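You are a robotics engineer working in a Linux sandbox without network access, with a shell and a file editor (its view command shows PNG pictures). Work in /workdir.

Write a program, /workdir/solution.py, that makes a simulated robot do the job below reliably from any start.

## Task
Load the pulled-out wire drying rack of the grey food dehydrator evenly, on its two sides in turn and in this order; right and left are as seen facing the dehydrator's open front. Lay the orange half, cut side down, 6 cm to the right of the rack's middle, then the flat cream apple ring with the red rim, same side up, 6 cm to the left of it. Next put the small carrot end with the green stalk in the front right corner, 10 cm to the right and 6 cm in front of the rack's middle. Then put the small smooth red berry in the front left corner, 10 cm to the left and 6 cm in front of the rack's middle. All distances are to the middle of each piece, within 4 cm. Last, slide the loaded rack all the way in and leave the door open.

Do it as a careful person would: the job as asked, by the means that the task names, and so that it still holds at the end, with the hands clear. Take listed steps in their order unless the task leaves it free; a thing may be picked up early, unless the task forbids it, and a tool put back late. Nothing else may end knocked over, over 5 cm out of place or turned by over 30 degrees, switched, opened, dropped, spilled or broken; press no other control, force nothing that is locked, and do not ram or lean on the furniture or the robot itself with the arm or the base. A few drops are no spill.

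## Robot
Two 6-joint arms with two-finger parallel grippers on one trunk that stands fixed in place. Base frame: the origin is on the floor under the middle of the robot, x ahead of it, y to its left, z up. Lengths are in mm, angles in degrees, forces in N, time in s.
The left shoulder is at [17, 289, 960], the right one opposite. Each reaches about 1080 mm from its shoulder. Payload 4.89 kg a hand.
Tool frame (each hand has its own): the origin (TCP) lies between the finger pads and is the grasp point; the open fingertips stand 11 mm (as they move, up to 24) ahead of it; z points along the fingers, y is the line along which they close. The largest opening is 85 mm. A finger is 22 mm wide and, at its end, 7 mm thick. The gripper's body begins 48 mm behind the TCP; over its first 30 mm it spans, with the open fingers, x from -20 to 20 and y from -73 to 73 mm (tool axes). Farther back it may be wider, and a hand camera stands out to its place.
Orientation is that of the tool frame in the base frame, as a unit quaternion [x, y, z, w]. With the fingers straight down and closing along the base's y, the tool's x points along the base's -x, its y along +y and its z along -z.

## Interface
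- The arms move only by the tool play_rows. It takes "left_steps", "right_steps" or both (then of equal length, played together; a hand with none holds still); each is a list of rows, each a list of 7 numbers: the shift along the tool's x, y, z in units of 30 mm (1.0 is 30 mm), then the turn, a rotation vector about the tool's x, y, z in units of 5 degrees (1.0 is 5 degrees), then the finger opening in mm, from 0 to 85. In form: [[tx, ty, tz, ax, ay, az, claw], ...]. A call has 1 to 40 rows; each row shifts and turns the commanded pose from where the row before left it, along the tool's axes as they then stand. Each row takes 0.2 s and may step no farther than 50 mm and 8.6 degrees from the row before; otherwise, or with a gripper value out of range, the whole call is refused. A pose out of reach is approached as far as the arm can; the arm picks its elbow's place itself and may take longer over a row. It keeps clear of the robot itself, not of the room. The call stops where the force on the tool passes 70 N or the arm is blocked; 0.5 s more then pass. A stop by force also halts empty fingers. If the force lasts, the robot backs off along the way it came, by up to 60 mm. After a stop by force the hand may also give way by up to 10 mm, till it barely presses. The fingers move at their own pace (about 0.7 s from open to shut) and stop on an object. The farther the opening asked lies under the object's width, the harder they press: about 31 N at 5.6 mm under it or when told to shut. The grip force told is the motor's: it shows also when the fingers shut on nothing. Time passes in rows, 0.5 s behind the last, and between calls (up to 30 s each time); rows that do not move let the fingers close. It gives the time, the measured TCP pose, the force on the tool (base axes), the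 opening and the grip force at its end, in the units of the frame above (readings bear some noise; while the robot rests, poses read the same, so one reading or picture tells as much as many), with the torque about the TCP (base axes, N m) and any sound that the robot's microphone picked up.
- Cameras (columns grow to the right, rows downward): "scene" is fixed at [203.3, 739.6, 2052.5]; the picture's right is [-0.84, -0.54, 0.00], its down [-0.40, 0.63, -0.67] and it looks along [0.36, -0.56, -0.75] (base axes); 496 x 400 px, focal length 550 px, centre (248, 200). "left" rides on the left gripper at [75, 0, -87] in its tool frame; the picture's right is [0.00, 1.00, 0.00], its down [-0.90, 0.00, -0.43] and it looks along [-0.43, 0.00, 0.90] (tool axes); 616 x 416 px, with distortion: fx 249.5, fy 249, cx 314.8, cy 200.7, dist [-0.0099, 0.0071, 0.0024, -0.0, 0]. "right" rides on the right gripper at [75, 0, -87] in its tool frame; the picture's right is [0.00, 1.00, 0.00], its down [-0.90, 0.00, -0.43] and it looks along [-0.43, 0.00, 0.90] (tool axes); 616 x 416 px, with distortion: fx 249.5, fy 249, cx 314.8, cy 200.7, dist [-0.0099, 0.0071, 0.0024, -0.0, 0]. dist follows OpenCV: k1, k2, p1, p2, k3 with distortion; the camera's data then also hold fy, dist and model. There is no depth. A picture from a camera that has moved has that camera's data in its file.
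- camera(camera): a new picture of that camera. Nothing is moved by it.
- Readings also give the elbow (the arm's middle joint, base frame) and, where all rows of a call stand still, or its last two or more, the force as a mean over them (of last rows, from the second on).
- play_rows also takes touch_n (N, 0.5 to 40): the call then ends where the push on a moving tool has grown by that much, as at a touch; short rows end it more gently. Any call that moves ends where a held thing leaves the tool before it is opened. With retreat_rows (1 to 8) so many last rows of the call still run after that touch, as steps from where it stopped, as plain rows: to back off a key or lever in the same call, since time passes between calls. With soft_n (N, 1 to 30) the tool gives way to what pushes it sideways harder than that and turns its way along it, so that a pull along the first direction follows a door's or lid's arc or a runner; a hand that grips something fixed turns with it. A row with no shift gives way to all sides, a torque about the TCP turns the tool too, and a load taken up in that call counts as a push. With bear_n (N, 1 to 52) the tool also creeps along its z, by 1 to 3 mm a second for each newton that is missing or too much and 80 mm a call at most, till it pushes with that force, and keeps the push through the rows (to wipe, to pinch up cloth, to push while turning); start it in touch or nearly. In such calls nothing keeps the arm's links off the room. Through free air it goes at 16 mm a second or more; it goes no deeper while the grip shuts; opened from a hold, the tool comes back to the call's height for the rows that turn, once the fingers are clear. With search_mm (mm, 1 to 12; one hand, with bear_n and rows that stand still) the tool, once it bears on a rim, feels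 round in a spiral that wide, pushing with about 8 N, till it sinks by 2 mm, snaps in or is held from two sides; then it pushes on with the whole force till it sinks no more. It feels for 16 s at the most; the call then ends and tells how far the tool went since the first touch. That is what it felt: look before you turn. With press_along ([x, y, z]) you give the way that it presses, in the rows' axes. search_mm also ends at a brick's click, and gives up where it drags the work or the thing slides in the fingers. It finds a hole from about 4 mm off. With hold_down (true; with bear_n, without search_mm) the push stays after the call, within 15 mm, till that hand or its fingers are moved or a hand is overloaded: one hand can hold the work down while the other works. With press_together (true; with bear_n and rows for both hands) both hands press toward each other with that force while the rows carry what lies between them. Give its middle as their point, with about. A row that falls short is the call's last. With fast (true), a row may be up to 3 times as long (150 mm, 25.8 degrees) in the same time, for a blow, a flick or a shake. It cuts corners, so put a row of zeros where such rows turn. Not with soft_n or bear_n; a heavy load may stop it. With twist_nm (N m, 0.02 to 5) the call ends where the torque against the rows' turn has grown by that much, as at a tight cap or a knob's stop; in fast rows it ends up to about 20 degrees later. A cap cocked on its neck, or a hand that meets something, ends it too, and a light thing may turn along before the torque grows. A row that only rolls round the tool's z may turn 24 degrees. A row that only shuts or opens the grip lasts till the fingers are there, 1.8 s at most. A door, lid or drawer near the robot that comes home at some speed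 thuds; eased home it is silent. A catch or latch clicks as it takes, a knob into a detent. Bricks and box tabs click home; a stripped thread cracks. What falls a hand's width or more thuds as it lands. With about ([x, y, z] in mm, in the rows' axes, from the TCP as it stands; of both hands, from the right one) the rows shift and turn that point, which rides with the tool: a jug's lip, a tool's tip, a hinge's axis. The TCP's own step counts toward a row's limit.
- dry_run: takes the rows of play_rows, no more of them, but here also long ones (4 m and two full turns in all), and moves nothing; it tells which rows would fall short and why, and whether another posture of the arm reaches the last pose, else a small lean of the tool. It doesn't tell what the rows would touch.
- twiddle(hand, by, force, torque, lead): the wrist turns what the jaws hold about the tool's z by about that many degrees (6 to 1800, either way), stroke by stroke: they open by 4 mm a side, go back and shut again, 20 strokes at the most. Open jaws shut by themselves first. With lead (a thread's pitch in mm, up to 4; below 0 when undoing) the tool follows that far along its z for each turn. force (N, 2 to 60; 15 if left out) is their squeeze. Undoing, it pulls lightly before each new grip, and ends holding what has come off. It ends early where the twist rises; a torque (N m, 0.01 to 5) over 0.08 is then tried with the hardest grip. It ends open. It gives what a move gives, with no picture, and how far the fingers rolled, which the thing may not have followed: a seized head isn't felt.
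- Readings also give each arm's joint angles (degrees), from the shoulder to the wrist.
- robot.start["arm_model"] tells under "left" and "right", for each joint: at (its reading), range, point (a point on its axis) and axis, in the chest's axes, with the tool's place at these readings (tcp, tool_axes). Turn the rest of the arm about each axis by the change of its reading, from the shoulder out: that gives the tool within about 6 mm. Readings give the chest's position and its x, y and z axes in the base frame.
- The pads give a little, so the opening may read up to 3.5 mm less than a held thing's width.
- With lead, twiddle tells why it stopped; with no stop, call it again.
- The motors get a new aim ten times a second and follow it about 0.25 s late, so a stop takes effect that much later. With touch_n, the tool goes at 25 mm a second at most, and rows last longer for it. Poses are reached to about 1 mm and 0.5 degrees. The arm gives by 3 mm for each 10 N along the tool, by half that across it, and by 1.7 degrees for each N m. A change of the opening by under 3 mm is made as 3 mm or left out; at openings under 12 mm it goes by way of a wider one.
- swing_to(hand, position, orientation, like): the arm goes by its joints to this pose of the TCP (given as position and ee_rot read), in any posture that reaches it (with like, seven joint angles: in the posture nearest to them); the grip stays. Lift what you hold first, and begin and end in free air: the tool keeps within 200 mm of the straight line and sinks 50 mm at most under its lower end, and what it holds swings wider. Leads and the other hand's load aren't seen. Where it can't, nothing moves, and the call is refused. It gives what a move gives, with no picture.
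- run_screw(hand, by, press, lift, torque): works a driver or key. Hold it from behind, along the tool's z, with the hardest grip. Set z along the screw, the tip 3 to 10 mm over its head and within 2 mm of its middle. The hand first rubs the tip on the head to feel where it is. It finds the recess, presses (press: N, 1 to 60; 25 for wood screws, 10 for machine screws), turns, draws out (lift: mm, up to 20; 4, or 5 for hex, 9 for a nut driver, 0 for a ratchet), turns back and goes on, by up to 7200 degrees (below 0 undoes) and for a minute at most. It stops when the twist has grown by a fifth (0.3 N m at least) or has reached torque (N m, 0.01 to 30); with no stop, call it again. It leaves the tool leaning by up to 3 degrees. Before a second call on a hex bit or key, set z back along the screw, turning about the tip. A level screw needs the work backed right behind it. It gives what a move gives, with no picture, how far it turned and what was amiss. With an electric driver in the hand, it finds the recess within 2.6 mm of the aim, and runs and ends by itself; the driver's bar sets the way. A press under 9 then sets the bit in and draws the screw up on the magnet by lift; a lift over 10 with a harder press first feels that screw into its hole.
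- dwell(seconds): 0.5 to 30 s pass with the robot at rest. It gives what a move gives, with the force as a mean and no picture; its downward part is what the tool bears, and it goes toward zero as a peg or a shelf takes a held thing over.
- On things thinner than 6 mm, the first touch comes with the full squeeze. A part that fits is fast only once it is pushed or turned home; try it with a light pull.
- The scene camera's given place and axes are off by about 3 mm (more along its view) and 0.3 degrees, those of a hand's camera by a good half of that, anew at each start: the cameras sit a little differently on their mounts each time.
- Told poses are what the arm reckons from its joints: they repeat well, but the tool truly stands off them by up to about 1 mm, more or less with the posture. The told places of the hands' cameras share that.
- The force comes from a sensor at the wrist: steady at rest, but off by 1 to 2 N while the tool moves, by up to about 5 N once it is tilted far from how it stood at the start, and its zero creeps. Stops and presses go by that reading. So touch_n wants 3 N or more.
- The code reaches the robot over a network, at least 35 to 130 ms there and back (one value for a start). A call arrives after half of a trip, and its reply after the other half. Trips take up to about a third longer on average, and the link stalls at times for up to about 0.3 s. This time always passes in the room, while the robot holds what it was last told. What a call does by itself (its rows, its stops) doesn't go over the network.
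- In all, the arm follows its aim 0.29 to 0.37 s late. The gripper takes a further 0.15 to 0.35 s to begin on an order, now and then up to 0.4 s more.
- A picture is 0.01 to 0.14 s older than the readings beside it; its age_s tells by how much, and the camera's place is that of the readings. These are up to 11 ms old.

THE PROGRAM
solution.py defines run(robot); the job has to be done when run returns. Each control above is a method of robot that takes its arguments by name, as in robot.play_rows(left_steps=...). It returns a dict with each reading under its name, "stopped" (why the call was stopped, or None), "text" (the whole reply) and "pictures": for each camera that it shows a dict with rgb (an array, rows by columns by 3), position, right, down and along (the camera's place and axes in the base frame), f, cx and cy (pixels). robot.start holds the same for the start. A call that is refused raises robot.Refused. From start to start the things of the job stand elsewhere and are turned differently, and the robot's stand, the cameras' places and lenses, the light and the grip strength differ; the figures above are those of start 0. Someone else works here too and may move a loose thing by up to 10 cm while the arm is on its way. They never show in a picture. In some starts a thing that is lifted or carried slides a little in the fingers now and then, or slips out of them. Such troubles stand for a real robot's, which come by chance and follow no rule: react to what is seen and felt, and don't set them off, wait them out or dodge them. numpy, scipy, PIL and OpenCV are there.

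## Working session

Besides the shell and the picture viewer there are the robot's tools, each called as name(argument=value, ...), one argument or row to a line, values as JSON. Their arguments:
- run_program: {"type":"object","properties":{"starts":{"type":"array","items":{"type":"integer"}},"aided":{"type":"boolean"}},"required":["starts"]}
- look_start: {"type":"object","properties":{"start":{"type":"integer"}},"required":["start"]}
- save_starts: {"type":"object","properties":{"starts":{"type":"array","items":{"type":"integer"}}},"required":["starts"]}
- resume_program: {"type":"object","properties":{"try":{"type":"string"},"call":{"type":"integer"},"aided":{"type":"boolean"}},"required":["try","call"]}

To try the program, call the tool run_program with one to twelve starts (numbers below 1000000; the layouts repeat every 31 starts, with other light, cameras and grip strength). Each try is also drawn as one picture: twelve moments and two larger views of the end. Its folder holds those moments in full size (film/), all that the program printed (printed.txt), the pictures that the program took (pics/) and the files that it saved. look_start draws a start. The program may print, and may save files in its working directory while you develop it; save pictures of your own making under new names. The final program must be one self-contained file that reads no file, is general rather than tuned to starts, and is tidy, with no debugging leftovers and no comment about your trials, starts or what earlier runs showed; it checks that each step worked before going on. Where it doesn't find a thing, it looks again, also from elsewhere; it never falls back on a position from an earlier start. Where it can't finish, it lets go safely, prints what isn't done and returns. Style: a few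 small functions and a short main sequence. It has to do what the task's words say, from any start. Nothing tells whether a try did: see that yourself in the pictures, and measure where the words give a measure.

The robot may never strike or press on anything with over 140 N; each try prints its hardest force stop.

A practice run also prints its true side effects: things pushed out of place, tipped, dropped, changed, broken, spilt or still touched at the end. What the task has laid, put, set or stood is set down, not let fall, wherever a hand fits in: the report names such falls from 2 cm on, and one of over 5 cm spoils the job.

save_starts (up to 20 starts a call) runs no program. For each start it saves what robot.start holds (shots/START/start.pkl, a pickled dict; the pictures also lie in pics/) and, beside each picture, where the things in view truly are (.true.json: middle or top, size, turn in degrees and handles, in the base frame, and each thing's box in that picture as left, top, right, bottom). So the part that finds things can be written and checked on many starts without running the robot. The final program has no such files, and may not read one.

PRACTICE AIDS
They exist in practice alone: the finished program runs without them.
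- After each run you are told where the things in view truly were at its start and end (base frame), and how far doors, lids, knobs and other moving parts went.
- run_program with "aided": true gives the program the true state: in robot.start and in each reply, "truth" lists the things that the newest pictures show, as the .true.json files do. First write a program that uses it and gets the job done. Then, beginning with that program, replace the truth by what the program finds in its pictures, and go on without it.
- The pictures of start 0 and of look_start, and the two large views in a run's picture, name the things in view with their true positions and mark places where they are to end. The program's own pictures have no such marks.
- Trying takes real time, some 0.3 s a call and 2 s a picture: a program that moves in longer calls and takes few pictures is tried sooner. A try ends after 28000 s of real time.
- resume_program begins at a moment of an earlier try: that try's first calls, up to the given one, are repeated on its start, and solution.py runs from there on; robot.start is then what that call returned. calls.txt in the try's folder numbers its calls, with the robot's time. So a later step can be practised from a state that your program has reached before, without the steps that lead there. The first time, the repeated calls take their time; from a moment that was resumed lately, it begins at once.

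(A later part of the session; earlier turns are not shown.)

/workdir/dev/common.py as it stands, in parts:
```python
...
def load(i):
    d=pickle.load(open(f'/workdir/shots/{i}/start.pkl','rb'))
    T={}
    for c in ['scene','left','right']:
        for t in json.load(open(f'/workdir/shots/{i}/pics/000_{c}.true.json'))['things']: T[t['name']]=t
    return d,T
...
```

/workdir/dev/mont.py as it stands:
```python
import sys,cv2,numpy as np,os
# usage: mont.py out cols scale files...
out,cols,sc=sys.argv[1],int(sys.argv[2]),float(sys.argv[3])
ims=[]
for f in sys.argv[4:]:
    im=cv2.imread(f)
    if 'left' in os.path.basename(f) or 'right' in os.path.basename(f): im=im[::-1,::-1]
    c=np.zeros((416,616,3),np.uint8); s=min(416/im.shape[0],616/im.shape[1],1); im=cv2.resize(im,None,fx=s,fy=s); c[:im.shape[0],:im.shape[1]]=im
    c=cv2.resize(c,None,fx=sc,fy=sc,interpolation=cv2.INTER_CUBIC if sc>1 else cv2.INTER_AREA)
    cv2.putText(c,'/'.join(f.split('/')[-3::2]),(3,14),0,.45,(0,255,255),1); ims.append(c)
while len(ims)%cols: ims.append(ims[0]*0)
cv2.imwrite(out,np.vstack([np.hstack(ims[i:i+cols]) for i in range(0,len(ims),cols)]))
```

```bash
cd /workdir; cat runs/005_start0/printed.txt | cut -c1-260
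```

```text
== orange half right [20.  0. 25.] (array([ 136., -260.,  932.]), 0, [914.0, 950.0])
  25.5 hover    right [  94.3 -275.2 1030.    20.     0.3   25. ] F [0.3, -0.2, 0.7] open 85.1 0.0 None []
(array([ 136., -260.,  932.]), 0, [914.0, 950.0])
(array([ 136., -260.,  932.]), 0, [914.0, 950.0])
g [ 129.8 -262.3  933.8   20.     0.    25. ] expected touch z 928.6514808523664
  31.7 in       right [ 130.5 -261.3  932.9   20.     0.3   24.9] F [0.4, -0.3, 0.5] open 85.1 0.1 None []
  34.3 touch    right [ 130.6 -261.5  928.2   19.9   -0.    24.9] F [0.7, 0.0, 1.8] open 85.1 0.4 stopped in row 10 (right hand): the force on the tool changed by as much as was asked; the commanded pose now lies on the row's line, as far along as the tool got
  35.5 up       right [ 129.  -262.3  933.    20.1    0.    25. ] F [0.7, 0.2, 0.1] open 85.1 0.0 None []
  37.7 shut     right [ 128.9 -262.1  935.1   20.1    0.    25. ] F [-0.6, 0.7, 3.3] open 63.3 30.4 None []
(array([ 136., -259.,  932.]), 0, [914.0, 950.0])
  40.9 lift     right [  94.5 -276.  1027.    20.1    0.1   24.9] F [-0.6, -0.1, -1.3] open 63.3 30.1 None []
(array([ 101., -273., 1025.]), 0, [1007.0, 1043.0])
put [ -12.  -60. 1026.] [ -18.2  -62.3 1045.8   20.     0.    25. ] 1.3427357821433388
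  46.7 over     right [ -54.9  -74.7 1141.    20.2    0.    25.5] F [-0.4, 0.1, -0.9] open 63.3 29.5 None []
(array([ -48.,  -72., 1138.]), 0, [1120.0, 1157.0])
  51.3 in       right [ -17.8  -62.5 1059.7   20.     0.    25.1] F [-0.2, -0.9, -1.1] open 63.3 29.5 None []
  54.4 touch    right [ -18.   -62.6 1046.9   19.9   -0.1   24.7] F [-0.4, -0.7, 1.5] open 63.3 30.0 stopped in row 13 (right hand): the force on the tool changed by as much as was asked; the commanded pose now lies on the row's line, as far along as the tool 
(array([ -11.,  -60., 1044.]), 0, [1026.0, 1062.0])
  56.2 open     right [ -18.   -62.6 1046.9   19.9   -0.1   24.7] F [0.0, -0.3, 0.7] open 85.1 0.0 None []
  59.0 out      right [ -54.3  -75.6 1141.8   19.9   -0.1   24.7] F [-0.7, 0.1, -0.3] open 85.1 0.2 None []
(array([ -11.,  -60., 1044.]), 0, [1026.0, 1062.0])
== apple ring left [-150.   -0.   15.] (array([ -8., 307., 917.]), 0, [914.0, 920.0])
  72.0 hover    left [  15.6  320.8 1034.7 -149.9   -0.2   14.9] F [0.7, 0.4, 0.6] open 85.1 0.1 None []
(array([ -8., 307., 917.]), 0, [914.0, 920.0])
(array([ -8., 307., 917.]), 0, [914.0, 920.0])
g [  -4.1  309.2  934.  -150.     0.    15. ] expected touch z 927.5076780421056
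  77.3 in       left [  -4.2  309.2  933.9 -150.2    0.1   15.1] F [0.8, 0.3, 0.7] open 85.1 0.0 None []
  79.8 touch    left [  -4.   309.1  927.  -150.2    0.1   15.1] F [0.4, 0.2, 1.4] open 85.1 0.0 stopped in row 9 (left hand): the force on the tool changed by as much as was asked; the commanded pose now lies on the row's line, as far along as the tool got []
  81.1 up       left [  -4.4  309.8  933.6 -149.7    0.1   14.6] F [0.1, 0.2, 0.3] open 85.1 0.0 None []
  83.3 shut     left [  -4.1  309.4  936.5 -149.6   -0.2   14.9] F [0.8, 0.3, 6.6] open 55.7 24.8 None []
(array([ -9., 307., 917.]), 2, [913.0, 921.0])
  86.7 lift     left [  15.1  321.  1031.2 -150.2    0.2   15. ] F [0.3, 0.1, 0.2] open 53.5 25.1 None []
(array([  10.,  318., 1012.]), 1, [1008.0, 1016.0])
put [ -12.   60. 1026.] [ -16.2   61.5 1046.   -20.     0.    15. ] 1.509606367914189
  94.9 over     left [ -38.1   69.  1146.5  -19.8    0.2   15.1] F [0.3, 0.7, -0.1] open 52.4 26.1 None []
(array([ -33.,   67., 1126.]), 1, [1122.0, 1131.0])
  99.4 in       left [ -16.3   60.6 1059.7  -20.     0.2   15.1] F [0.2, 0.6, -0.4] open 52.4 25.6 None []
 102.3 touch    left [ -16.3   61.8 1048.9  -20.    -0.3   14.9] F [0.5, 0.4, 0.7] open 52.1 25.9 stopped in row 11 (left hand): the force on the tool changed by as much as was asked; the commanded pose now lies on the row's line, as far along as the tool got 
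(array([ -11.,   60., 1029.]), 2, [1025.0, 1033.0])
 103.8 open     left [ -16.3   61.8 1048.9  -19.9   -0.2   14.7] F [0.1, 0.4, -0.2] open 85.1 0.1 None []
 106.4 out      left [ -38.2   68.8 1146.4  -20.4    0.2   15.3] F [0.2, 0.0, -0.2] open 85.1 0.0 None []
(array([ -11.,   60., 1029.]), 2, [1025.0, 1033.0])
== carrot end right [-40.  -0.   5.] (array([  18., -306.,  924.]), 0, [914.0, 934.0])
 119.0 hover    right [   9.9 -299.4 1042.8  -40.1   -0.1    4.7] F [-0.7, -0.2, 0.9] open 56.3 0.1 None []
(array([  18., -306.,  924.]), 0, [914.0, 934.0])
(array([  18., -306.,  924.]), 0, [914.0, 934.0])
g [  16.4 -304.7  940.5  -40.     0.     5. ] expected touch z 934.6007172410051
 124.1 in       right [  16.4 -305.3  940.4  -39.8    0.1    5.2] F [-0.5, -0.2, 0.8] open 56.3 0.1 None []
 126.5 touch    right [  16.3 -305.2  934.5  -39.8    0.1    5.2] F [-0.1, 0.9, 1.9] open 56.3 0.0 stopped in row 8 (right hand): the force on the tool changed by as much as was asked; the commanded pose now lies on the row's line, as far along as the tool got
 127.7 up       right [  15.9 -304.5  940.2  -40.     0.2    4.7] F [0.1, 0.2, 0.9] open 56.3 0.1 None []
 129.4 shut     right [  16.  -304.6  940.1  -40.     0.2    4.7] F [0.3, -0.4, 1.1] open 27.7 30.6 None []
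(array([  18., -306.,  924.]), 0, [914.0, 934.0])
 132.8 lift     right [  11.1 -298.7 1044.2  -40.1   -0.5    5.1] F [-1.0, 0.2, 0.9] open 27.7 31.2 None []
(array([  13., -300., 1028.]), 1, [1018.0, 1038.0])
put [ -60. -100. 1026.] [ -61.9 -100.7 1052.5   20.     0.     5. ] 2.8071100902249975
 136.4 over     right [ -69.  -103.6 1155.6   19.8   -0.1    5. ] F [0.3, 0.5, 0.9] open 27.7 31.2 None []
(array([ -67., -103., 1140.]), 0, [1129.0, 1150.0])
 141.1 in       right [ -61.1 -101.2 1067.7   19.8   -0.1    5. ] F [-0.2, -0.4, 0.6] open 27.7 30.6 None []
 144.4 touch    right [ -61.8 -101.4 1052.    19.8   -0.1    5. ] F [-0.3, 0.3, 1.7] open 27.7 31.2 stopped in row 13 (right hand): the force on the tool changed by as much as was asked; the commanded pose now lies on the row's line, as far along as the tool g
(array([ -59., -101., 1036.]), 0, [1026.0, 1046.0])
 145.9 open     right [ -61.8 -101.3 1052.    19.8   -0.1    5.1] F [-0.8, 0.2, 1.2] open 56.3 0.1 None []
 148.8 out      right [ -68.9 -103.9 1155.6   20.2    0.4    5. ] F [-0.2, 0.2, 0.5] open 56.3 0.2 None []
(array([ -59., -101., 1036.]), 0, [1026.0, 1046.0])
== berry left [-110.   -0.   15.] (array([-92., 313., 927.]), 8, [911.0, 944.0])
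 161.0 hover    left [ -82.1  340.6 1042.9 -110.2    0.    15. ] F [-0.2, 0.4, 0.4] open 56.3 0.1 None []
(array([-92., 313., 927.]), 8, [911.0, 944.0])
(array([-92., 313., 927.]), 8, [911.0, 944.0])
g [ -89.9  318.7  942.6 -110.     0.    15. ] expected touch z 935.8922012125518
 166.3 in       left [ -90.1  318.5  943.3 -109.6    0.    14.9] F [0.3, -0.3, 0.2] open 56.3 0.1 None []
 169.2 touch    left [ -89.5  318.7  935.7 -110.     0.    15. ] F [-0.1, -0.1, 0.7] open 56.3 0.1 stopped in row 11 (left hand): the force on the tool changed by as much as was asked; the commanded pose now lies on the row's line, as far along as the tool got
 170.3 up       left [ -90.3  319.3  941.9 -110.     0.    15. ] F [0.2, 0.1, 0.2] open 56.3 0.1 None []
 172.1 shut     left [ -90.2  319.2  942.4 -110.     0.    15. ] F [0.4, 0.0, 2.0] open 22.1 30.5 None []
(array([-93., 313., 928.]), 8, [911.0, 944.0])
 175.4 lift     left [ -81.9  340.7 1043.3 -110.     0.    15. ] F [0.6, 0.3, -0.3] open 19.9 31.1 None []
(array([ -85.,  335., 1028.]), 8, [1012.0, 1045.0])
put [ -60.  100. 1026.] [ -65.7  102.1 1054.6  -20.     0.    15. ] 2.159878517316117
 181.5 over     left [ -88.   109.3 1155.   -20.1    0.2   15. ] F [0.3, 0.4, -0.4] open 19.6 30.8 None []
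(array([ -82.,  106., 1140.]), 8, [1123.0, 1157.0])
 186.1 in       left [ -65.6  102.7 1069.1  -20.    -0.2   14.7] F [0.7, 0.6, -0.3] open 19.6 30.8 None []
 189.3 touch    left [ -65.9  102.7 1054.2  -20.1    0.2   15. ] F [0.1, 0.7, 0.5] open 19.6 30.7 stopped in row 13 (left hand): the force on the tool changed by as much as was asked; the commanded pose now lies on the row's line, as far along as the tool got 
(array([ -60.,   99., 1039.]), 8, [1023.0, 1056.0])
 191.0 open     left [ -65.9  102.7 1054.2  -20.1    0.2   15. ] F [0.0, 0.6, -0.2] open 56.3 0.1 None []
 193.8 out      left [ -87.7  110.5 1155.9  -20.    -0.2   14.9] F [0.3, -0.1, -0.8] open 56.3 0.1 None []
(array([ -60.,  100., 1039.]), 7, [1023.0, 1056.0])
clear [23.83885193]
 198.6 front    left [-175.9   -0.7 1035.5    0.    -0.2   60.3] F [0.8, -1.1, -1.0] open 0.0 22.5 None []
 201.9 push     left [-140.5    1.  1036.1    0.    -0.2   60.3] F [0.3, -0.5, -1.8] open 0.0 23.3 None []
 203.5 push     left [-131.9   -0.6 1036.     0.1    0.1   59.5] F [-1.9, -0.8, -1.9] open 0.0 20.9 None []
 205.1 push     left [-121.4   -0.4 1035.6    0.1    0.4   59.9] F [-3.0, -0.4, -1.6] open 0.0 21.6 None []
 206.8 push     left [-110.6    0.1 1036.3   -0.    -0.3   60.3] F [-2.2, -1.6, -1.8] open 0.0 21.4 None []
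 208.3 push     left [-100.3    0.2 1036.1    0.    -0.2   60.3] F [-3.0, -1.0, -1.7] open 0.0 21.2 None []
 210.0 push     left [ -91.4   -0.4 1035.9    0.     0.3   60.1] F [-3.3, -1.5, -0.5] open 0.0 20.8 None []
 211.6 push     left [ -80.6    0.1 1035.6   -0.2   -0.    59.7] F [-3.3, -1.2, -0.7] open 0.0 20.4 None []
 213.2 push     left [ -70.7    0.1 1035.4    0.     0.    59.6] F [-3.3, -0.9, -1.7] open 0.0 21.1 None []
 214.8 push     left [ -60.8    0.  1035.3   -0.1   -0.2   60.3] F [-2.7, -0.9, -1.4] open 0.0 20.9 None []
 216.4 push     left [ -51.     0.4 1036.1   -0.1   -0.1   60.1] F [-3.0, -1.1, -1.8] open 0.0 21.5 None []
 217.9 push     left [ -40.7    0.3 1036.1    0.     0.3   59.9] F [-3.0, 0.4, -2.5] open 0.0 21.3 None []
 219.6 push     left [ -30.9    0.1 1036.     0.1   -0.1   60.1] F [-2.9, 0.5, -1.7] open 0.0 21.2 None []
 221.2 push     left [ -20.8   -0.9 1035.9    0.    -0.2   60.3] F [-3.0, 0.9, -0.8] open 0.0 21.8 None []
 222.7 push     left [ -10.7   -0.4 1035.6   -0.1    0.3   59.8] F [-2.3, -1.8, -1.2] open 0.0 21.8 None []
 224.3 push     left [  -0.6    0.4 1035.8   -0.1   -0.2   60.1] F [-3.4, -1.9, -1.7] open 0.0 20.7 None []
 225.9 push     left [   9.     0.1 1035.9   -0.     0.2   59.7] F [-2.9, -0.1, -1.2] open 0.0 21.1 None []
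 227.5 push     left [  19.1    0.3 1036.    -0.1   -0.2   59.8] F [-2.7, -1.4, -2.0] open 0.0 20.5 None []
 229.1 push     left [  28.8   -0.2 1035.5    0.4    0.    60.4] F [-2.8, -1.3, -0.9] open 0.0 21.0 None []
 230.7 push     left [  38.2   -0.1 1036.    -0.    -0.3   59.7] F [-7.1, -0.8, -2.2] open 0.0 20.7 None []
 232.4 push     left [  38.2   -0.2 1036.1    0.4    0.2   59.6] F [-5.8, 0.8, -0.6] open 0.0 21.3 stopped in row 4 (left hand): the force on the tool changed by as much as was asked; the commanded pose now lies on the row's line, as far along as the tool got 
{Piece(name='orange half', goal=(0, -60), outline=((36, 0), (34.5, 10), (30, 20), (22, 28.5), (10, 34.6)), opening=85, gap=1.0, stiff=1.0): (array([ 159.,  -60., 1044.]), 0, [1026.0, 1062.0]), Piece(name='apple ring', goal=(0, 60), outline=((33.3, 0), (33.3, 6
```

```bash
cd /workdir/runs/005_start0; python3 -c "
import pickle,glob
for f in sorted(glob.glob('p0*.pkl')):
    d=pickle.load(open(f,'rb')); print(f,d['tag'],d['cam'],[ {k:v for k,v in t.items() if k not in ('name','centre','yaw')} for t in d['truth'] if t['name'] in ('apple ring','frozen strawberry') and d['cam']=='left'][:2])
" | cut -c1-250; cd pics; ls *.png | tr '\n' ' '; python3 ../../../dev/mont.py /workdir/tmp/a.png 5 .64 $(ls *.png | sed -n '7,41p')
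```

```text
p001.pkl survey right []
p002.pkl survey right []
p003.pkl survey left [{'size': [68.0, 65.0, 6.0], 'tilt': 0, 'foot_top_z': [914.0, 920.0]}, {'size': [28.0, 30.0, 28.0], 'tilt': 8, 'foot_top_z': [911.0, 944.0]}]
p004.pkl hover right []
p005.pkl near right []
p006.pkl around right []
p007.pkl shut right []
p008.pkl lift right []
p009.pkl over right []
p010.pkl down right []
p011.pkl placed right []
p012.pkl hover left [{'size': [68.0, 65.0, 6.0], 'tilt': 0, 'foot_top_z': [914.0, 920.0]}, {'size': [28.0, 30.0, 28.0], 'tilt': 8, 'foot_top_z': [911.0, 944.0]}]
p013.pkl near left [{'size': [68.0, 65.0, 6.0], 'tilt': 0, 'foot_top_z': [914.0, 920.0]}, {'size': [28.0, 30.0, 28.0], 'tilt': 8, 'foot_top_z': [911.0, 944.0]}]
p014.pkl around left [{'size': [68.0, 65.0, 6.0], 'tilt': 0, 'foot_top_z': [914.0, 920.0]}, {'size': [28.0, 30.0, 28.0], 'tilt': 8, 'foot_top_z': [911.0, 944.0]}]
p015.pkl shut left [{'size': [68.0, 65.0, 6.0], 'tilt': 2, 'foot_top_z': [913.0, 921.0]}, {'size': [28.0, 30.0, 28.0], 'tilt': 8, 'foot_top_z': [911.0, 944.0]}]
p016.pkl lift left [{'size': [68.0, 65.0, 6.0], 'tilt': 1, 'foot_top_z': [1008.0, 1016.0]}, {'size': [28.0, 30.0, 28.0], 'tilt': 8, 'foot_top_z': [911.0, 944.0]}]
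p017.pkl over left [{'size': [68.0, 65.0, 6.0], 'tilt': 1, 'foot_top_z': [1122.0, 1131.0]}, {'size': [28.0, 30.0, 28.0], 'tilt': 8, 'foot_top_z': [911.0, 944.0]}]
p018.pkl down left [{'size': [68.0, 65.0, 6.0], 'tilt': 2, 'foot_top_z': [1025.0, 1033.0]}, {'size': [28.0, 30.0, 28.0], 'tilt': 8, 'foot_top_z': [911.0, 944.0]}]
p019.pkl placed left [{'size': [68.0, 65.0, 6.0], 'tilt': 2, 'foot_top_z': [1025.0, 1033.0]}, {'size': [28.0, 30.0, 28.0], 'tilt': 8, 'foot_top_z': [911.0, 944.0]}]
p020.pkl hover right []
p021.pkl near right []
p022.pkl around right []
p023.pkl shut right []
p024.pkl lift right []
p025.pkl over right []
p026.pkl down right []
p027.pkl placed right []
p028.pkl hover left [{'size': [68.0, 65.0, 6.0], 'tilt': 2, 'foot_top_z': [1025.0, 1033.0]}, {'size': [28.0, 30.0, 28.0], 'tilt': 8, 'foot_top_z': [911.0, 944.0]}]
p029.pkl near left [{'size': [68.0, 65.0, 6.0], 'tilt': 2, 'foot_top_z': [1025.0, 1033.0]}, {'size': [28.0, 30.0, 28.0], 'tilt': 8, 'foot_top_z': [911.0, 944.0]}]
p030.pkl around left [{'size': [68.0, 65.0, 6.0], 'tilt': 2, 'foot_top_z': [1025.0, 1033.0]}, {'size': [28.0, 30.0, 28.0], 'tilt': 8, 'foot_top_z': [911.0, 944.0]}]
p031.pkl shut left [{'size': [68.0, 65.0, 6.0], 'tilt': 2, 'foot_top_z': [1025.0, 1033.0]}, {'size': [28.0, 30.0, 28.0], 'tilt': 8, 'foot_top_z': [911.0, 944.0]}]
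p032.pkl lift left [{'size': [68.0, 65.0, 6.0], 'tilt': 2, 'foot_top_z': [1025.0, 1033.0]}, {'size': [28.0, 30.0, 28.0], 'tilt': 8, 'foot_top_z': [1012.0, 1045.0]}]
p033.pkl over left [{'size': [68.0, 65.0, 6.0], 'tilt': 2, 'foot_top_z': [1025.0, 1033.0]}, {'size': [28.0, 30.0, 28.0], 'tilt': 8, 'foot_top_z': [1123.0, 1157.0]}]
p034.pkl down left [{'size': [68.0, 65.0, 6.0], 'tilt': 2, 'foot_top_z': [1025.0, 1033.0]}, {'size': [28.0, 30.0, 28.0], 'tilt': 8, 'foot_top_z': [1023.0, 1056.0]}]
p035.pkl placed left [{'size': [68.0, 65.0, 6.0], 'tilt': 2, 'foot_top_z': [1025.0, 1033.0]}, {'size': [28.0, 30.0, 28.0], 'tilt': 7, 'foot_top_z': [1023.0, 1056.0]}]
p036.pkl front left [{'size': [68.0, 65.0, 6.0], 'tilt': 2, 'foot_top_z': [1025.0, 1033.0]}, {'size': [28.0, 30.0, 28.0], 'tilt': 7, 'foot_top_z': [1023.0, 1056.0]}]
p037.pkl in left [{'size': [68.0, 65.0, 6.0], 'tilt': 2, 'foot_top_z': [1025.0, 1033.0]}, {'size': [28.0, 30.0, 28.0], 'tilt': 7, 'foot_top_z': [1023.0, 1056.0]}]
p038.pkl end left [{'size': [68.0, 65.0, 6.0], 'tilt': 2, 'foot_top_z': [1025.0, 1033.0]}, {'size': [28.0, 30.0, 28.0], 'tilt': 7, 'foot_top_z': [1023.0, 1056.0]}]
000_left.png 000_right.png 000_scene.png 004_right.png 006_right.png 010_left.png 016_right.png 018_right.png 023_right.png 026_right.png 028_right.png 031_right.png 035_right.png 038_right.png 044_left.png 046_left.png 051_left.png 054_left.png 056_left.png 059_left.png 063_left.png 066_left.png 071_right.png 074_right.png 079_right.png 081_right.png 083_right.png 086_right.png 090_right.png 093_right.png 098_left.png 101_left.png 105_left.png 108_left.png 110_left.png 113_left.png 116_left.png 120_left.png 123_left.png 147_left.png 149_left.png 
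```

View /workdir/tmp/a.png

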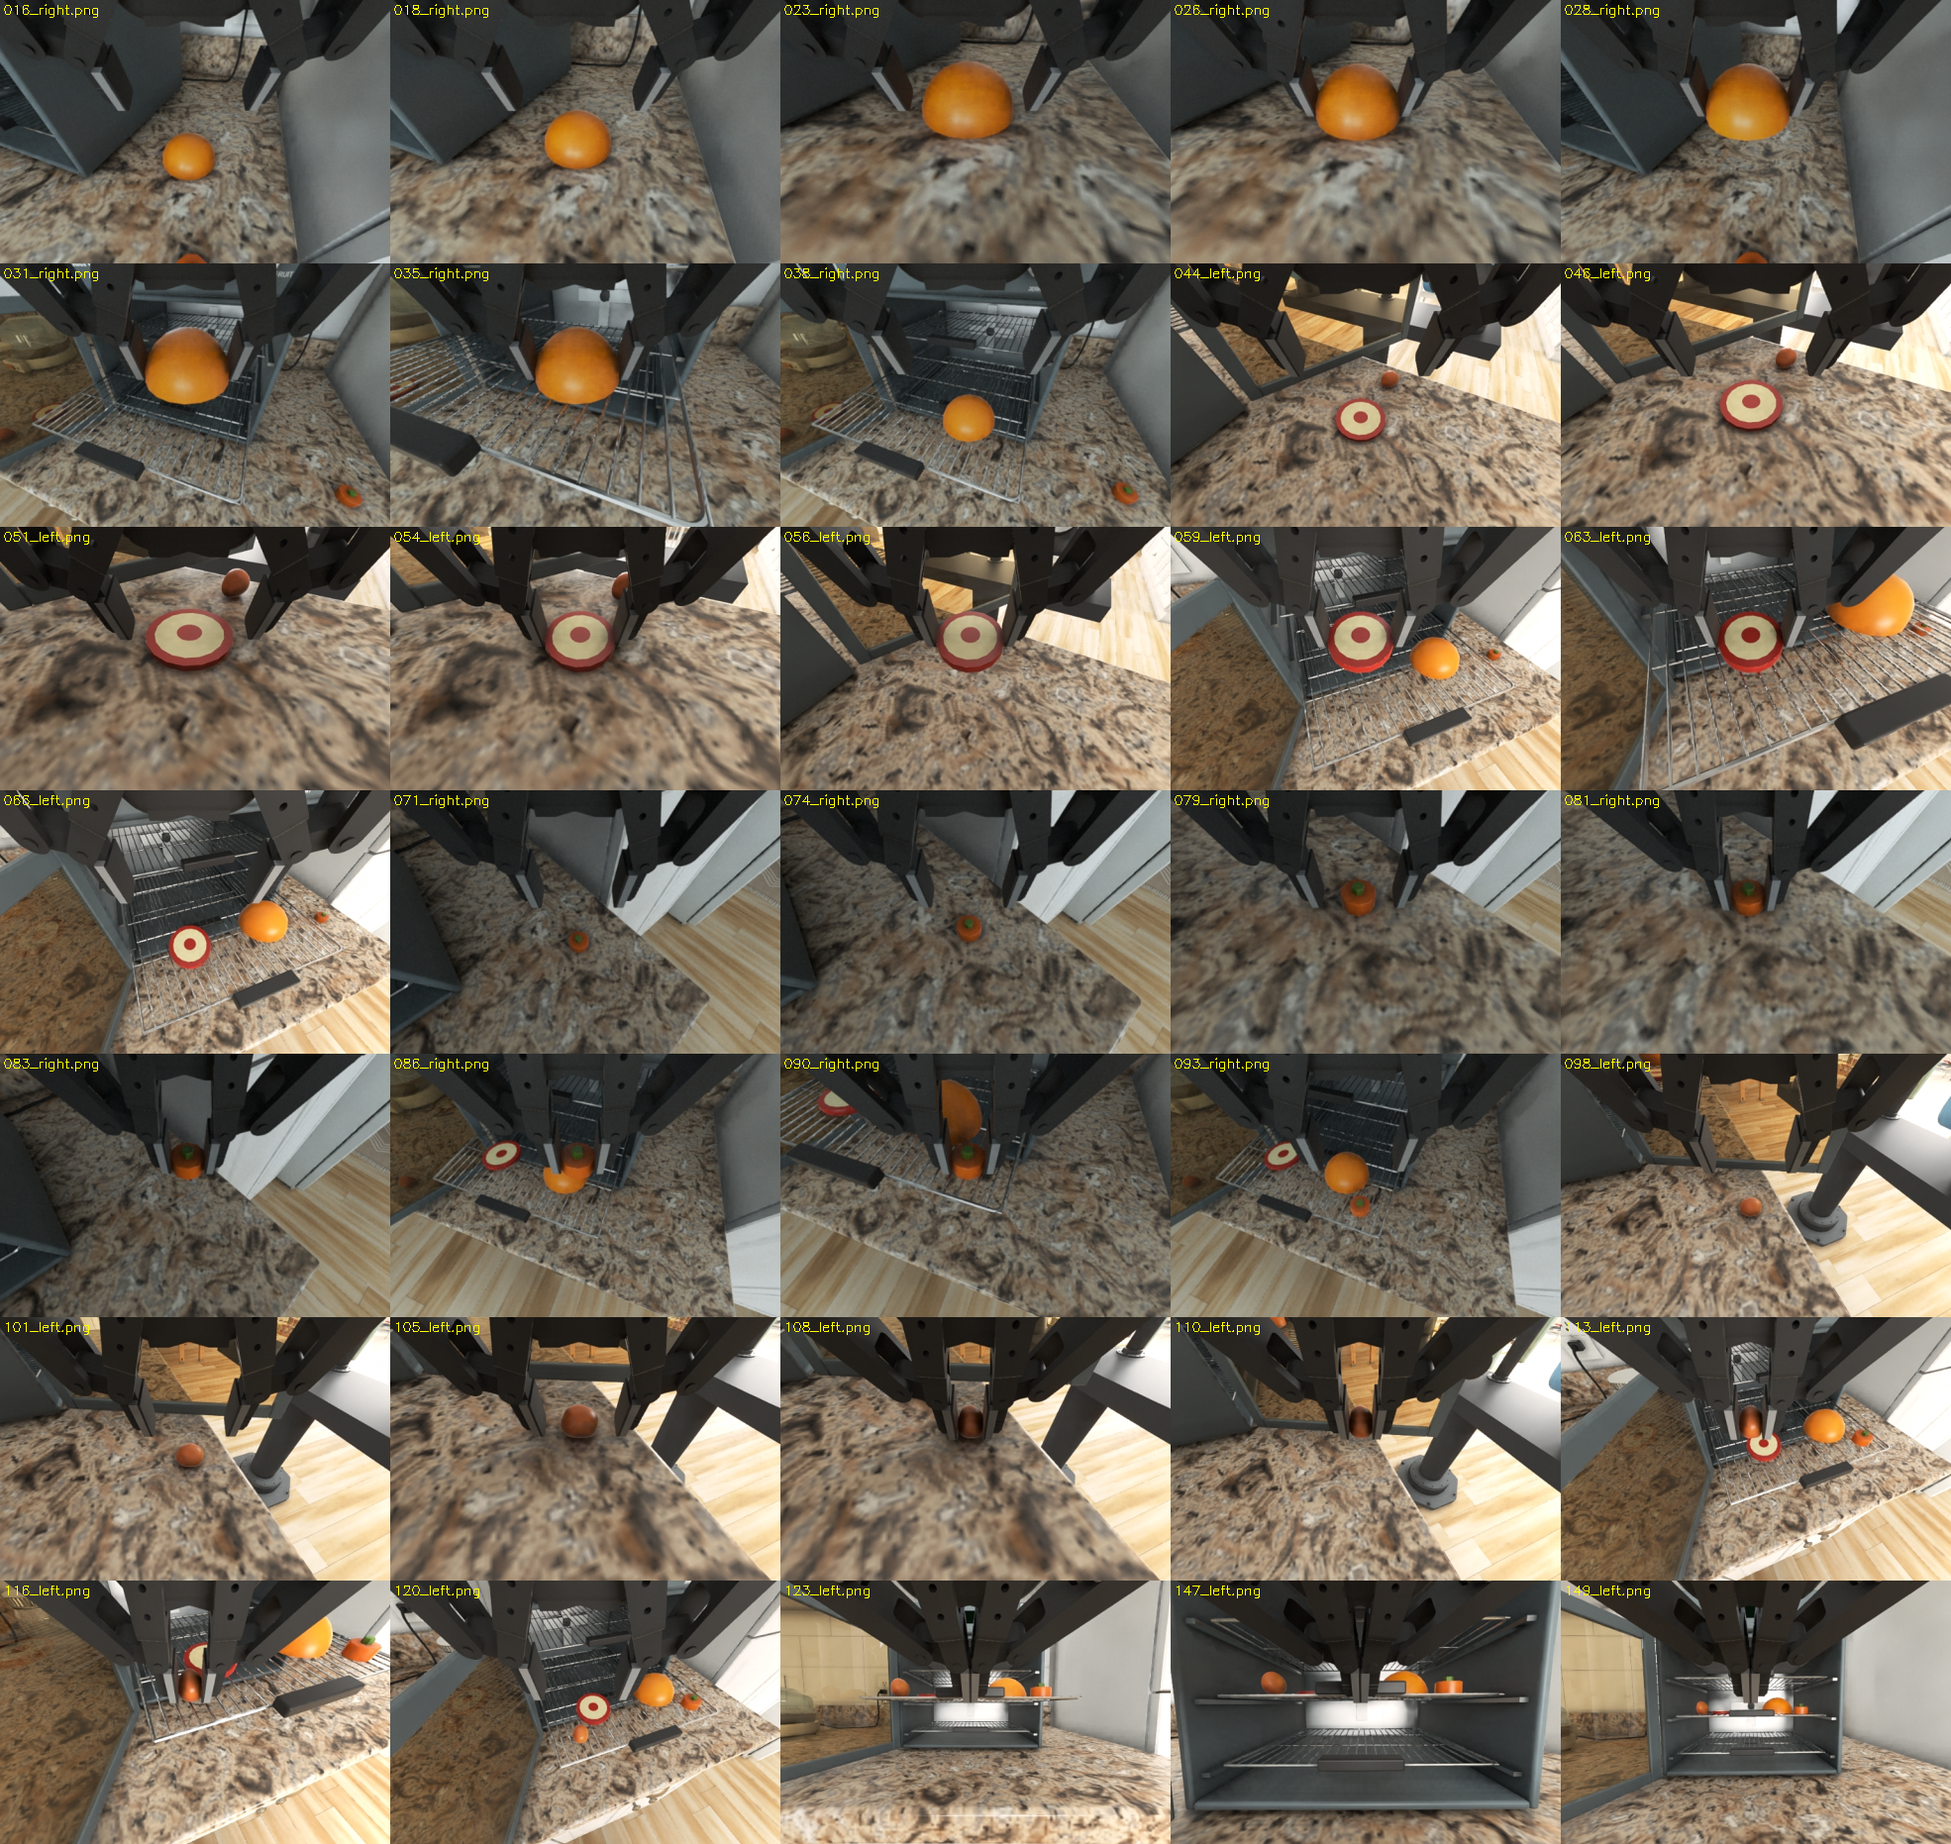

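```bash
cd /workdir; grep -E " (35\.[5-9]|81\.[1-4]|127\.[7-9]|170\.[3-6]) s" runs/005_start0/calls.txt; cat > solution.py <<'EOF'
def run(robot):
    st=robot.start
    side=min(('left','right'),key=lambda s:st[s+'_position'][2])
    o=st[side+'_opening']
    def g(x,n=1):
        r=robot.play_rows(**{side+'_steps':[[0]*6+[float(x)]]*n}); return r
    w=(72 if side=='right' else 68) if o>70 else 30
    for x in [w+4-k for k in range(0,17)]:
        g(w+7); r=g(x); r2=robot.dwell(seconds=1.0)
        print(x,r[side+'_opening'],r[side+'_gripper_force'],'|',r2[side+'_opening'],r2[side+'_gripper_force'],r2[side+'_wrist_force'],r['t'])
    for x in [w+2-k for k in range(0,8)]:
        g(w+7); r=g(x)
        print('again',x,r[side+'_opening'],r[side+'_gripper_force'])
    g(w+10)
EOF
```

```text
17 35.5 s play_rows
18 35.6 s camera
39 81.1 s play_rows
40 81.2 s camera
61 127.7 s play_rows
62 127.8 s camera
83 170.3 s play_rows
84 170.5 s camera
```

resume_program(
  try="runs/005_start0",
  call=17,
)

```text
start 0: the program ran to its end; ended at 138 s after 68 calls; force stops 0; side effects: none; picture: runs/006_start0/film.png
truly, at the start (base frame, mm): orange half middle [886.0, -250.0, 932.0], turned -90.0 degrees; dehydrator middle rack top [750.0, 10.0, 1026.0], turned -90.0 degrees; apple ring middle [742.0, 317.0, 917.0], turned -166.0 degrees; carrot end middle [768.0, -296.0, 924.0], turned -19.0 degrees; frozen strawberry middle [658.0, 323.0, 927.0], turned 92.0 degrees; dehydrator middle tray middle [768.0, 10.0, 1024.0], slid to 170.0 (shut 0.0, open 170.0); dehydrator door middle [652.0, 233.0, 1041.0], turned to 115.0 degrees (shut 0.0, open 115.0); dehydrator dial middle [792.0, -100.0, 1196.0], turned to 0.0 degrees (shut 0.0, open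 180.0)
truly, at the end (base frame, mm): orange half middle [886.0, -249.0, 932.0], turned -90.0 degrees; dehydrator middle rack top [750.0, 10.0, 1026.0], turned -90.0 degrees; apple ring middle [742.0, 317.0, 917.0], turned -166.0 degrees; carrot end middle [768.0, -296.0, 924.0], turned -19.0 degrees; frozen strawberry middle [658.0, 323.0, 927.0], turned 92.0 degrees; dehydrator middle tray middle [768.0, 10.0, 1024.0], slid to 170.0 (shut 0.0, open 170.0); pot cabinet drawer middle [814.0, -70.0, 785.0], slid to 0.0 (shut 0.0, open 384.0); dehydrator bottom tray middle [938.0, 10.0, 954.0], slid to 0.0 (shut 0.0, open 170.0); food dehydrator cord middle [1169.0, -210.0, 963.0]; dehydrator top tray middle [938.0, 10.0, 1094.0], slid to 0.0 (shut 0.0, open 170.0); dehydrator dial middle [792.0, -100.0, 1196.0], turned to 0.0 degrees (shut 0.0, open 180.0); food dehydrator middle [956.0, 10.0, 1071.0], turned -90.0 degrees
truly, parts that move: dehydrator middle tray slides from 0 (shut) to 170 (open) mm: 170 at the start, 170 to 170 on the way, 170 at the end; dehydrator door turns from 0 (shut) to 115 (open) degrees: 115 at the start, 115 to 115 on the way, 115 at the end; dehydrator dial turns from 0 (shut) to 180 (open) degrees: 0 at the start, 0 to 0 on the way, 0 at the end; dehydrator top tray slides from 0 (shut) to 170 (open) mm: 0 at the start, 0 to 0 on the way, 0 at the end; dehydrator bottom tray slides from 0 (shut) to 170 (open) mm: 0 at the start, 0 to 0 on the way, 0 at the end; pot cabinet drawer slides from 0 (shut) to 384 (open) mm: 0 at the start, 0 to 0 on the way, 0 at the end
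76 76.4 0.0 | 76.4 0.1 [0.4, 0.2, 0.7] 38.5
75 75.3 0.0 | 75.3 0.1 [0.5, 0.2, 0.6] 43.5
74 74.5 0.0 | 74.5 0.0 [0.4, 0.2, 0.6] 47.8
73 73.1 0.1 | 73.1 0.0 [0.3, 0.5, 0.3] 52.0
72 72.5 0.2 | 72.5 0.1 [0.5, 0.2, 0.3] 56.4
71 71.1 0.1 | 71.1 0.1 [0.3, 0.3, 0.6] 60.9
70 70.3 0.0 | 70.3 0.1 [0.6, 0.7, 0.7] 65.3
69 69.2 0.6 | 69.2 0.2 [0.6, 0.0, 0.8] 69.6
68 68.3 0.0 | 68.3 0.4 [0.6, -0.5, 0.9] 74.0
67 68.0 1.1 | 68.0 1.6 [0.7, 0.0, 0.0] 78.4
66 66.9 3.0 | 66.9 3.3 [0.2, -0.2, 1.4] 82.8
65 66.9 6.4 | 66.9 5.1 [0.8, -0.2, 2.9] 87.3
64 66.1 7.1 | 66.1 7.8 [0.8, 0.2, 2.3] 92.6
63 65.5 10.5 | 65.5 10.0 [0.1, -0.7, 2.4] 97.7
62 64.7 12.6 | 64.7 12.1 [0.2, -0.6, 3.1] 103.2
61 64.4 14.7 | 64.4 15.0 [0.6, -0.5, 3.7] 108.5
60 64.1 19.8 | 64.1 20.5 [0.0, -0.1, 2.8] 113.1
again 74 74.5 0.1
again 73 73.6 0.0
again 72 72.5 0.0
again 71 71.7 0.1
again 70 70.3 0.0
again 69 69.7 0.1
again 68 68.3 0.2
again 67 68.0 1.3
```

resume_program(
  try="runs/005_start0",
  call=39,
)

```text
start 0: the program ran to its end; ended at 187 s after 68 calls; force stops 0; side effects: none; picture: runs/007_start0/film.png
truly, at the start (base frame, mm): orange half middle [886.0, -250.0, 932.0], turned -90.0 degrees; dehydrator middle rack top [750.0, 10.0, 1026.0], turned -90.0 degrees; apple ring middle [742.0, 317.0, 917.0], turned -166.0 degrees; carrot end middle [768.0, -296.0, 924.0], turned -19.0 degrees; frozen strawberry middle [658.0, 323.0, 927.0], turned 92.0 degrees; dehydrator middle tray middle [768.0, 10.0, 1024.0], slid to 170.0 (shut 0.0, open 170.0); dehydrator door middle [652.0, 233.0, 1041.0], turned to 115.0 degrees (shut 0.0, open 115.0); dehydrator dial middle [792.0, -100.0, 1196.0], turned to 0.0 degrees (shut 0.0, open 180.0)
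truly, at the end (base frame, mm): orange half middle [739.0, -50.0, 1044.0], turned -90.0 degrees; dehydrator middle rack top [750.0, 10.0, 1026.0], turned -90.0 degrees; apple ring middle [740.0, 316.0, 917.0], turned -166.0 degrees; carrot end middle [768.0, -296.0, 924.0], turned -19.0 degrees; frozen strawberry middle [658.0, 323.0, 927.0], turned 92.0 degrees; dehydrator middle tray middle [768.0, 10.0, 1024.0], slid to 170.0 (shut 0.0, open 170.0); dehydrator door middle [652.0, 233.0, 1041.0], turned to 115.0 degrees (shut 0.0, open 115.0); gadget cabinet top drawer middle [823.0, 530.0, 785.0], slid to 0.0 (shut 0.0, open 400.0); egg cooker button middle [837.0, 618.0, 940.0], slid to -0.0 (shut 0.0, open 3.0); wide-mouth jar middle [1086.0, 310.0, 975.0], turned -90.0 degrees; egg cooker middle [951.0, 610.0, 952.0], turned -90.0 degrees; lid middle [1086.0, 310.0, 1033.0], turned -90.0 degrees; egg cooker lid middle [932.0, 610.0, 1027.0], turned to -0.0 degrees (shut 0.0, open 100.0); dehydrator bottom tray middle [938.0, 10.0, 954.0], slid to 0.0 (shut 0.0, open 170.0); gadget cabinet upper middle drawer middle [814.0, 530.0, 615.0], slid to 0.0 (shut 0.0, open 400.0); dehydrator top tray middle [938.0, 10.0, 1094.0], slid to 0.0 (shut 0.0, open 170.0)
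truly, parts that move: dehydrator middle tray slides from 0 (shut) to 170 (open) mm: 170 at the start, 170 to 170 on the way, 170 at the end; dehydrator door turns from 0 (shut) to 115 (open) degrees: 115 at the start, 115 to 115 on the way, 115 at the end; dehydrator dial turns from 0 (shut) to 180 (open) degrees: 0 at the start, 0 to 0 on the way, 0 at the end; pot cabinet drawer slides from 0 (shut) to 384 (open) mm: 0 at the start, 0 to 0 on the way, 0 at the end; dehydrator bottom tray slides from 0 (shut) to 170 (open) mm: 0 at the start, 0 to 0 on the way, 0 at the end; dehydrator top tray slides from 0 (shut) to 170 (open) mm: 0 at the start, 0 to 0 on the way, 0 at the end; egg cooker button slides from 0 (shut) to 3 (open) mm: -0 at the start, -0 to -0 on the way, -0 at the end; gadget cabinet top drawer slides from 0 (shut) to 400 (open) mm: 0 at the start, 0 to 0 on the way, 0 at the end
72 72.5 0.0 | 72.5 0.0 [0.1, 0.1, 0.5] 84.1
71 71.1 0.0 | 71.1 0.1 [0.4, 0.1, 0.5] 88.6
70 70.3 0.0 | 70.3 0.0 [0.1, 0.5, 0.3] 93.1
69 69.2 0.0 | 69.2 0.0 [0.3, 0.3, 0.7] 97.4
68 68.3 0.0 | 68.3 0.1 [0.1, 0.4, 0.6] 101.8
67 67.5 0.7 | 67.5 0.3 [0.3, 0.3, 0.8] 106.2
66 67.2 2.2 | 66.9 1.8 [0.1, 0.3, 0.9] 111.1
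65 66.1 3.2 | 66.1 3.5 [0.1, 0.3, 2.0] 115.5
64 65.5 4.2 | 65.2 2.3 [-0.3, 0.4, 0.9] 120.9
63 64.4 4.2 | 64.4 3.5 [0.0, 0.5, 1.4] 125.1
62 64.1 6.4 | 64.1 6.1 [-0.5, 0.5, 3.0] 129.6
61 63.6 9.5 | 63.3 8.3 [0.0, 0.6, 3.4] 135.0
60 62.7 9.5 | 62.7 9.1 [0.3, 0.8, 4.0] 140.4
59 62.7 10.6 | 62.7 11.1 [-0.1, 0.5, 4.2] 145.7
58 61.9 14.3 | 61.9 15.0 [0.1, 0.6, 3.3] 151.2
57 61.6 16.4 | 61.6 16.5 [0.6, -0.1, 2.9] 156.4
56 60.5 15.5 | 60.5 15.1 [-0.1, 0.2, 3.7] 161.6
again 70 70.0 0.1
again 69 69.2 0.0
again 68 68.3 0.1
again 67 67.2 0.1
again 66 66.4 0.1
again 65 65.2 0.0
again 64 64.4 0.2
again 63 65.5 0.0
```

resume_program(
  try="runs/005_start0",
  call=83,
)

```text
start 0: the program ran to its end; ended at 277 s after 68 calls; force stops 0; side effects: apple ring broken; berry broken; picture: runs/008_start0/film.png
truly, at the start (base frame, mm): orange half middle [886.0, -250.0, 932.0], turned -90.0 degrees; dehydrator middle rack top [750.0, 10.0, 1026.0], turned -90.0 degrees; apple ring middle [742.0, 317.0, 917.0], turned -166.0 degrees; carrot end middle [768.0, -296.0, 924.0], turned -19.0 degrees; frozen strawberry middle [658.0, 323.0, 927.0], turned 92.0 degrees; dehydrator middle tray middle [768.0, 10.0, 1024.0], slid to 170.0 (shut 0.0, open 170.0); dehydrator door middle [652.0, 233.0, 1041.0], turned to 115.0 degrees (shut 0.0, open 115.0); dehydrator dial middle [792.0, -100.0, 1196.0], turned to 0.0 degrees (shut 0.0, open 180.0)
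truly, at the end (base frame, mm): orange half middle [739.0, -50.0, 1044.0], turned -90.0 degrees; dehydrator middle rack top [750.0, 10.0, 1026.0], turned -90.0 degrees; apple ring middle [739.0, 70.0, 1029.0], turned -36.0 degrees; carrot end middle [691.0, -91.0, 1036.0], turned 40.0 degrees; frozen strawberry middle [657.0, 323.0, 927.0], turned 92.0 degrees; dehydrator middle tray middle [768.0, 10.0, 1024.0], slid to 170.0 (shut 0.0, open 170.0); dehydrator door middle [652.0, 233.0, 1041.0], turned to 115.0 degrees (shut 0.0, open 115.0); gadget cabinet top drawer middle [823.0, 530.0, 785.0], slid to 0.0 (shut 0.0, open 400.0); egg cooker button middle [837.0, 618.0, 940.0], slid to -0.0 (shut 0.0, open 3.0); egg cooker lid middle [932.0, 610.0, 1027.0], turned to -0.0 degrees (shut 0.0, open 100.0); egg cooker middle [951.0, 610.0, 952.0], turned -90.0 degrees; dehydrator bottom tray middle [938.0, 10.0, 954.0], slid to 0.0 (shut 0.0, open 170.0); wide-mouth jar middle [1086.0, 310.0, 975.0], turned -90.0 degrees; lid middle [1086.0, 310.0, 1033.0], turned -90.0 degrees; dehydrator top tray middle [938.0, 10.0, 1094.0], slid to 0.0 (shut 0.0, open 170.0)
truly, parts that move: dehydrator middle tray slides from 0 (shut) to 170 (open) mm: 170 at the start, 170 to 170 on the way, 170 at the end; dehydrator door turns from 0 (shut) to 115 (open) degrees: 115 at the start, 115 to 115 on the way, 115 at the end; dehydrator dial turns from 0 (shut) to 180 (open) degrees: 0 at the start, 0 to 0 on the way, 0 at the end; gadget cabinet top drawer slides from 0 (shut) to 400 (open) mm: 0 at the start, 0 to 0 on the way, 0 at the end; egg cooker button slides from 0 (shut) to 3 (open) mm: -0 at the start, -0 to -0 on the way, -0 at the end; egg cooker lid turns from 0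 (shut) to 100 (open) degrees: -0 at the start, -0 to -0 on the way, -0 at the end; dehydrator bottom tray slides from 0 (shut) to 170 (open) mm: 0 at the start, 0 to 0 on the way, 0 at the end; gadget cabinet upper middle drawer slides from 0 (shut) to 400 (open) mm: 0 at the start, 0 to 0 on the way, 0 at the end
34 34.4 0.1 | 34.4 0.1 [0.1, 0.1, -0.1] 173.4
33 33.3 0.1 | 33.3 0.1 [0.0, 0.4, 0.0] 178.1
32 32.5 0.0 | 32.5 0.1 [0.0, 0.1, 0.2] 182.8
31 31.1 0.1 | 31.1 0.1 [0.2, 0.1, -0.1] 187.0
30 30.5 0.0 | 30.5 0.2 [0.0, 0.1, -0.1] 191.5
29 31.6 0.0 | 28.8 0.0 [0.3, 0.3, 0.0] 196.6
28 28.3 0.8 | 28.3 0.6 [0.1, 0.1, 0.2] 201.0
27 27.2 0.4 | 27.7 0.2 [0.0, 0.5, 0.0] 206.0
26 27.2 1.2 | 26.9 0.2 [-0.1, 0.2, -0.2] 210.9
25 34.7 0.1 | 26.0 2.0 [0.2, 0.3, -0.1] 216.0
24 25.5 3.8 | 25.5 3.4 [0.0, 0.5, 0.1] 220.4
23 25.2 5.3 | 25.2 4.7 [-0.1, 0.2, 0.4] 224.8
22 24.9 9.3 | 24.9 8.7 [0.1, 0.6, 0.3] 230.1
21 24.4 12.4 | 24.4 12.7 [-0.2, 0.3, 2.7] 235.2
20 24.4 15.7 | 24.4 15.7 [0.1, 0.5, -0.4] 240.7
19 24.1 18.4 | 24.1 18.2 [0.2, 0.2, -0.4] 245.9
18 23.2 18.5 | 23.2 19.0 [0.2, 0.8, -0.2] 251.0
again 32 31.9 0.0
again 31 31.1 0.1
again 30 30.0 0.1
again 29 29.1 0.1
again 28 28.0 0.0
again 27 27.2 0.1
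again 26 26.0 0.0
again 25 25.5 0.4
```

```bash
cd /workdir; ls runs; for r in runs/00[678]*; do echo $r; cat $r/printed.txt; done
```

```text
003_start0
004_start0
005_start0
006_start0
007_start0
008_start0
runs/006_start0
76 76.4 0.0 | 76.4 0.1 [0.4, 0.2, 0.7] 38.5
75 75.3 0.0 | 75.3 0.1 [0.5, 0.2, 0.6] 43.5
74 74.5 0.0 | 74.5 0.0 [0.4, 0.2, 0.6] 47.8
73 73.1 0.1 | 73.1 0.0 [0.3, 0.5, 0.3] 52.0
72 72.5 0.2 | 72.5 0.1 [0.5, 0.2, 0.3] 56.4
71 71.1 0.1 | 71.1 0.1 [0.3, 0.3, 0.6] 60.9
70 70.3 0.0 | 70.3 0.1 [0.6, 0.7, 0.7] 65.3
69 69.2 0.6 | 69.2 0.2 [0.6, 0.0, 0.8] 69.6
68 68.3 0.0 | 68.3 0.4 [0.6, -0.5, 0.9] 74.0
67 68.0 1.1 | 68.0 1.6 [0.7, 0.0, 0.0] 78.4
66 66.9 3.0 | 66.9 3.3 [0.2, -0.2, 1.4] 82.8
65 66.9 6.4 | 66.9 5.1 [0.8, -0.2, 2.9] 87.3
64 66.1 7.1 | 66.1 7.8 [0.8, 0.2, 2.3] 92.6
63 65.5 10.5 | 65.5 10.0 [0.1, -0.7, 2.4] 97.7
62 64.7 12.6 | 64.7 12.1 [0.2, -0.6, 3.1] 103.2
61 64.4 14.7 | 64.4 15.0 [0.6, -0.5, 3.7] 108.5
60 64.1 19.8 | 64.1 20.5 [0.0, -0.1, 2.8] 113.1
again 74 74.5 0.1
again 73 73.6 0.0
again 72 72.5 0.0
again 71 71.7 0.1
again 70 70.3 0.0
again 69 69.7 0.1
again 68 68.3 0.2
again 67 68.0 1.3
runs/007_start0
72 72.5 0.0 | 72.5 0.0 [0.1, 0.1, 0.5] 84.1
71 71.1 0.0 | 71.1 0.1 [0.4, 0.1, 0.5] 88.6
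70 70.3 0.0 | 70.3 0.0 [0.1, 0.5, 0.3] 93.1
69 69.2 0.0 | 69.2 0.0 [0.3, 0.3, 0.7] 97.4
68 68.3 0.0 | 68.3 0.1 [0.1, 0.4, 0.6] 101.8
67 67.5 0.7 | 67.5 0.3 [0.3, 0.3, 0.8] 106.2
66 67.2 2.2 | 66.9 1.8 [0.1, 0.3, 0.9] 111.1
65 66.1 3.2 | 66.1 3.5 [0.1, 0.3, 2.0] 115.5
64 65.5 4.2 | 65.2 2.3 [-0.3, 0.4, 0.9] 120.9
63 64.4 4.2 | 64.4 3.5 [0.0, 0.5, 1.4] 125.1
62 64.1 6.4 | 64.1 6.1 [-0.5, 0.5, 3.0] 129.6
61 63.6 9.5 | 63.3 8.3 [0.0, 0.6, 3.4] 135.0
60 62.7 9.5 | 62.7 9.1 [0.3, 0.8, 4.0] 140.4
59 62.7 10.6 | 62.7 11.1 [-0.1, 0.5, 4.2] 145.7
58 61.9 14.3 | 61.9 15.0 [0.1, 0.6, 3.3] 151.2
57 61.6 16.4 | 61.6 16.5 [0.6, -0.1, 2.9] 156.4
56 60.5 15.5 | 60.5 15.1 [-0.1, 0.2, 3.7] 161.6
again 70 70.0 0.1
again 69 69.2 0.0
again 68 68.3 0.1
again 67 67.2 0.1
again 66 66.4 0.1
again 65 65.2 0.0
again 64 64.4 0.2
again 63 65.5 0.0
runs/008_start0
34 34.4 0.1 | 34.4 0.1 [0.1, 0.1, -0.1] 173.4
33 33.3 0.1 | 33.3 0.1 [0.0, 0.4, 0.0] 178.1
32 32.5 0.0 | 32.5 0.1 [0.0, 0.1, 0.2] 182.8
31 31.1 0.1 | 31.1 0.1 [0.2, 0.1, -0.1] 187.0
30 30.5 0.0 | 30.5 0.2 [0.0, 0.1, -0.1] 191.5
29 31.6 0.0 | 28.8 0.0 [0.3, 0.3, 0.0] 196.6
28 28.3 0.8 | 28.3 0.6 [0.1, 0.1, 0.2] 201.0
27 27.2 0.4 | 27.7 0.2 [0.0, 0.5, 0.0] 206.0
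26 27.2 1.2 | 26.9 0.2 [-0.1, 0.2, -0.2] 210.9
25 34.7 0.1 | 26.0 2.0 [0.2, 0.3, -0.1] 216.0
24 25.5 3.8 | 25.5 3.4 [0.0, 0.5, 0.1] 220.4
23 25.2 5.3 | 25.2 4.7 [-0.1, 0.2, 0.4] 224.8
22 24.9 9.3 | 24.9 8.7 [0.1, 0.6, 0.3] 230.1
21 24.4 12.4 | 24.4 12.7 [-0.2, 0.3, 2.7] 235.2
20 24.4 15.7 | 24.4 15.7 [0.1, 0.5, -0.4] 240.7
19 24.1 18.4 | 24.1 18.2 [0.2, 0.2, -0.4] 245.9
18 23.2 18.5 | 23.2 19.0 [0.2, 0.8, -0.2] 251.0
again 32 31.9 0.0
again 31 31.1 0.1
again 30 30.0 0.1
again 29 29.1 0.1
again 28 28.0 0.0
again 27 27.2 0.1
again 26 26.0 0.0
again 25 25.5 0.4
```

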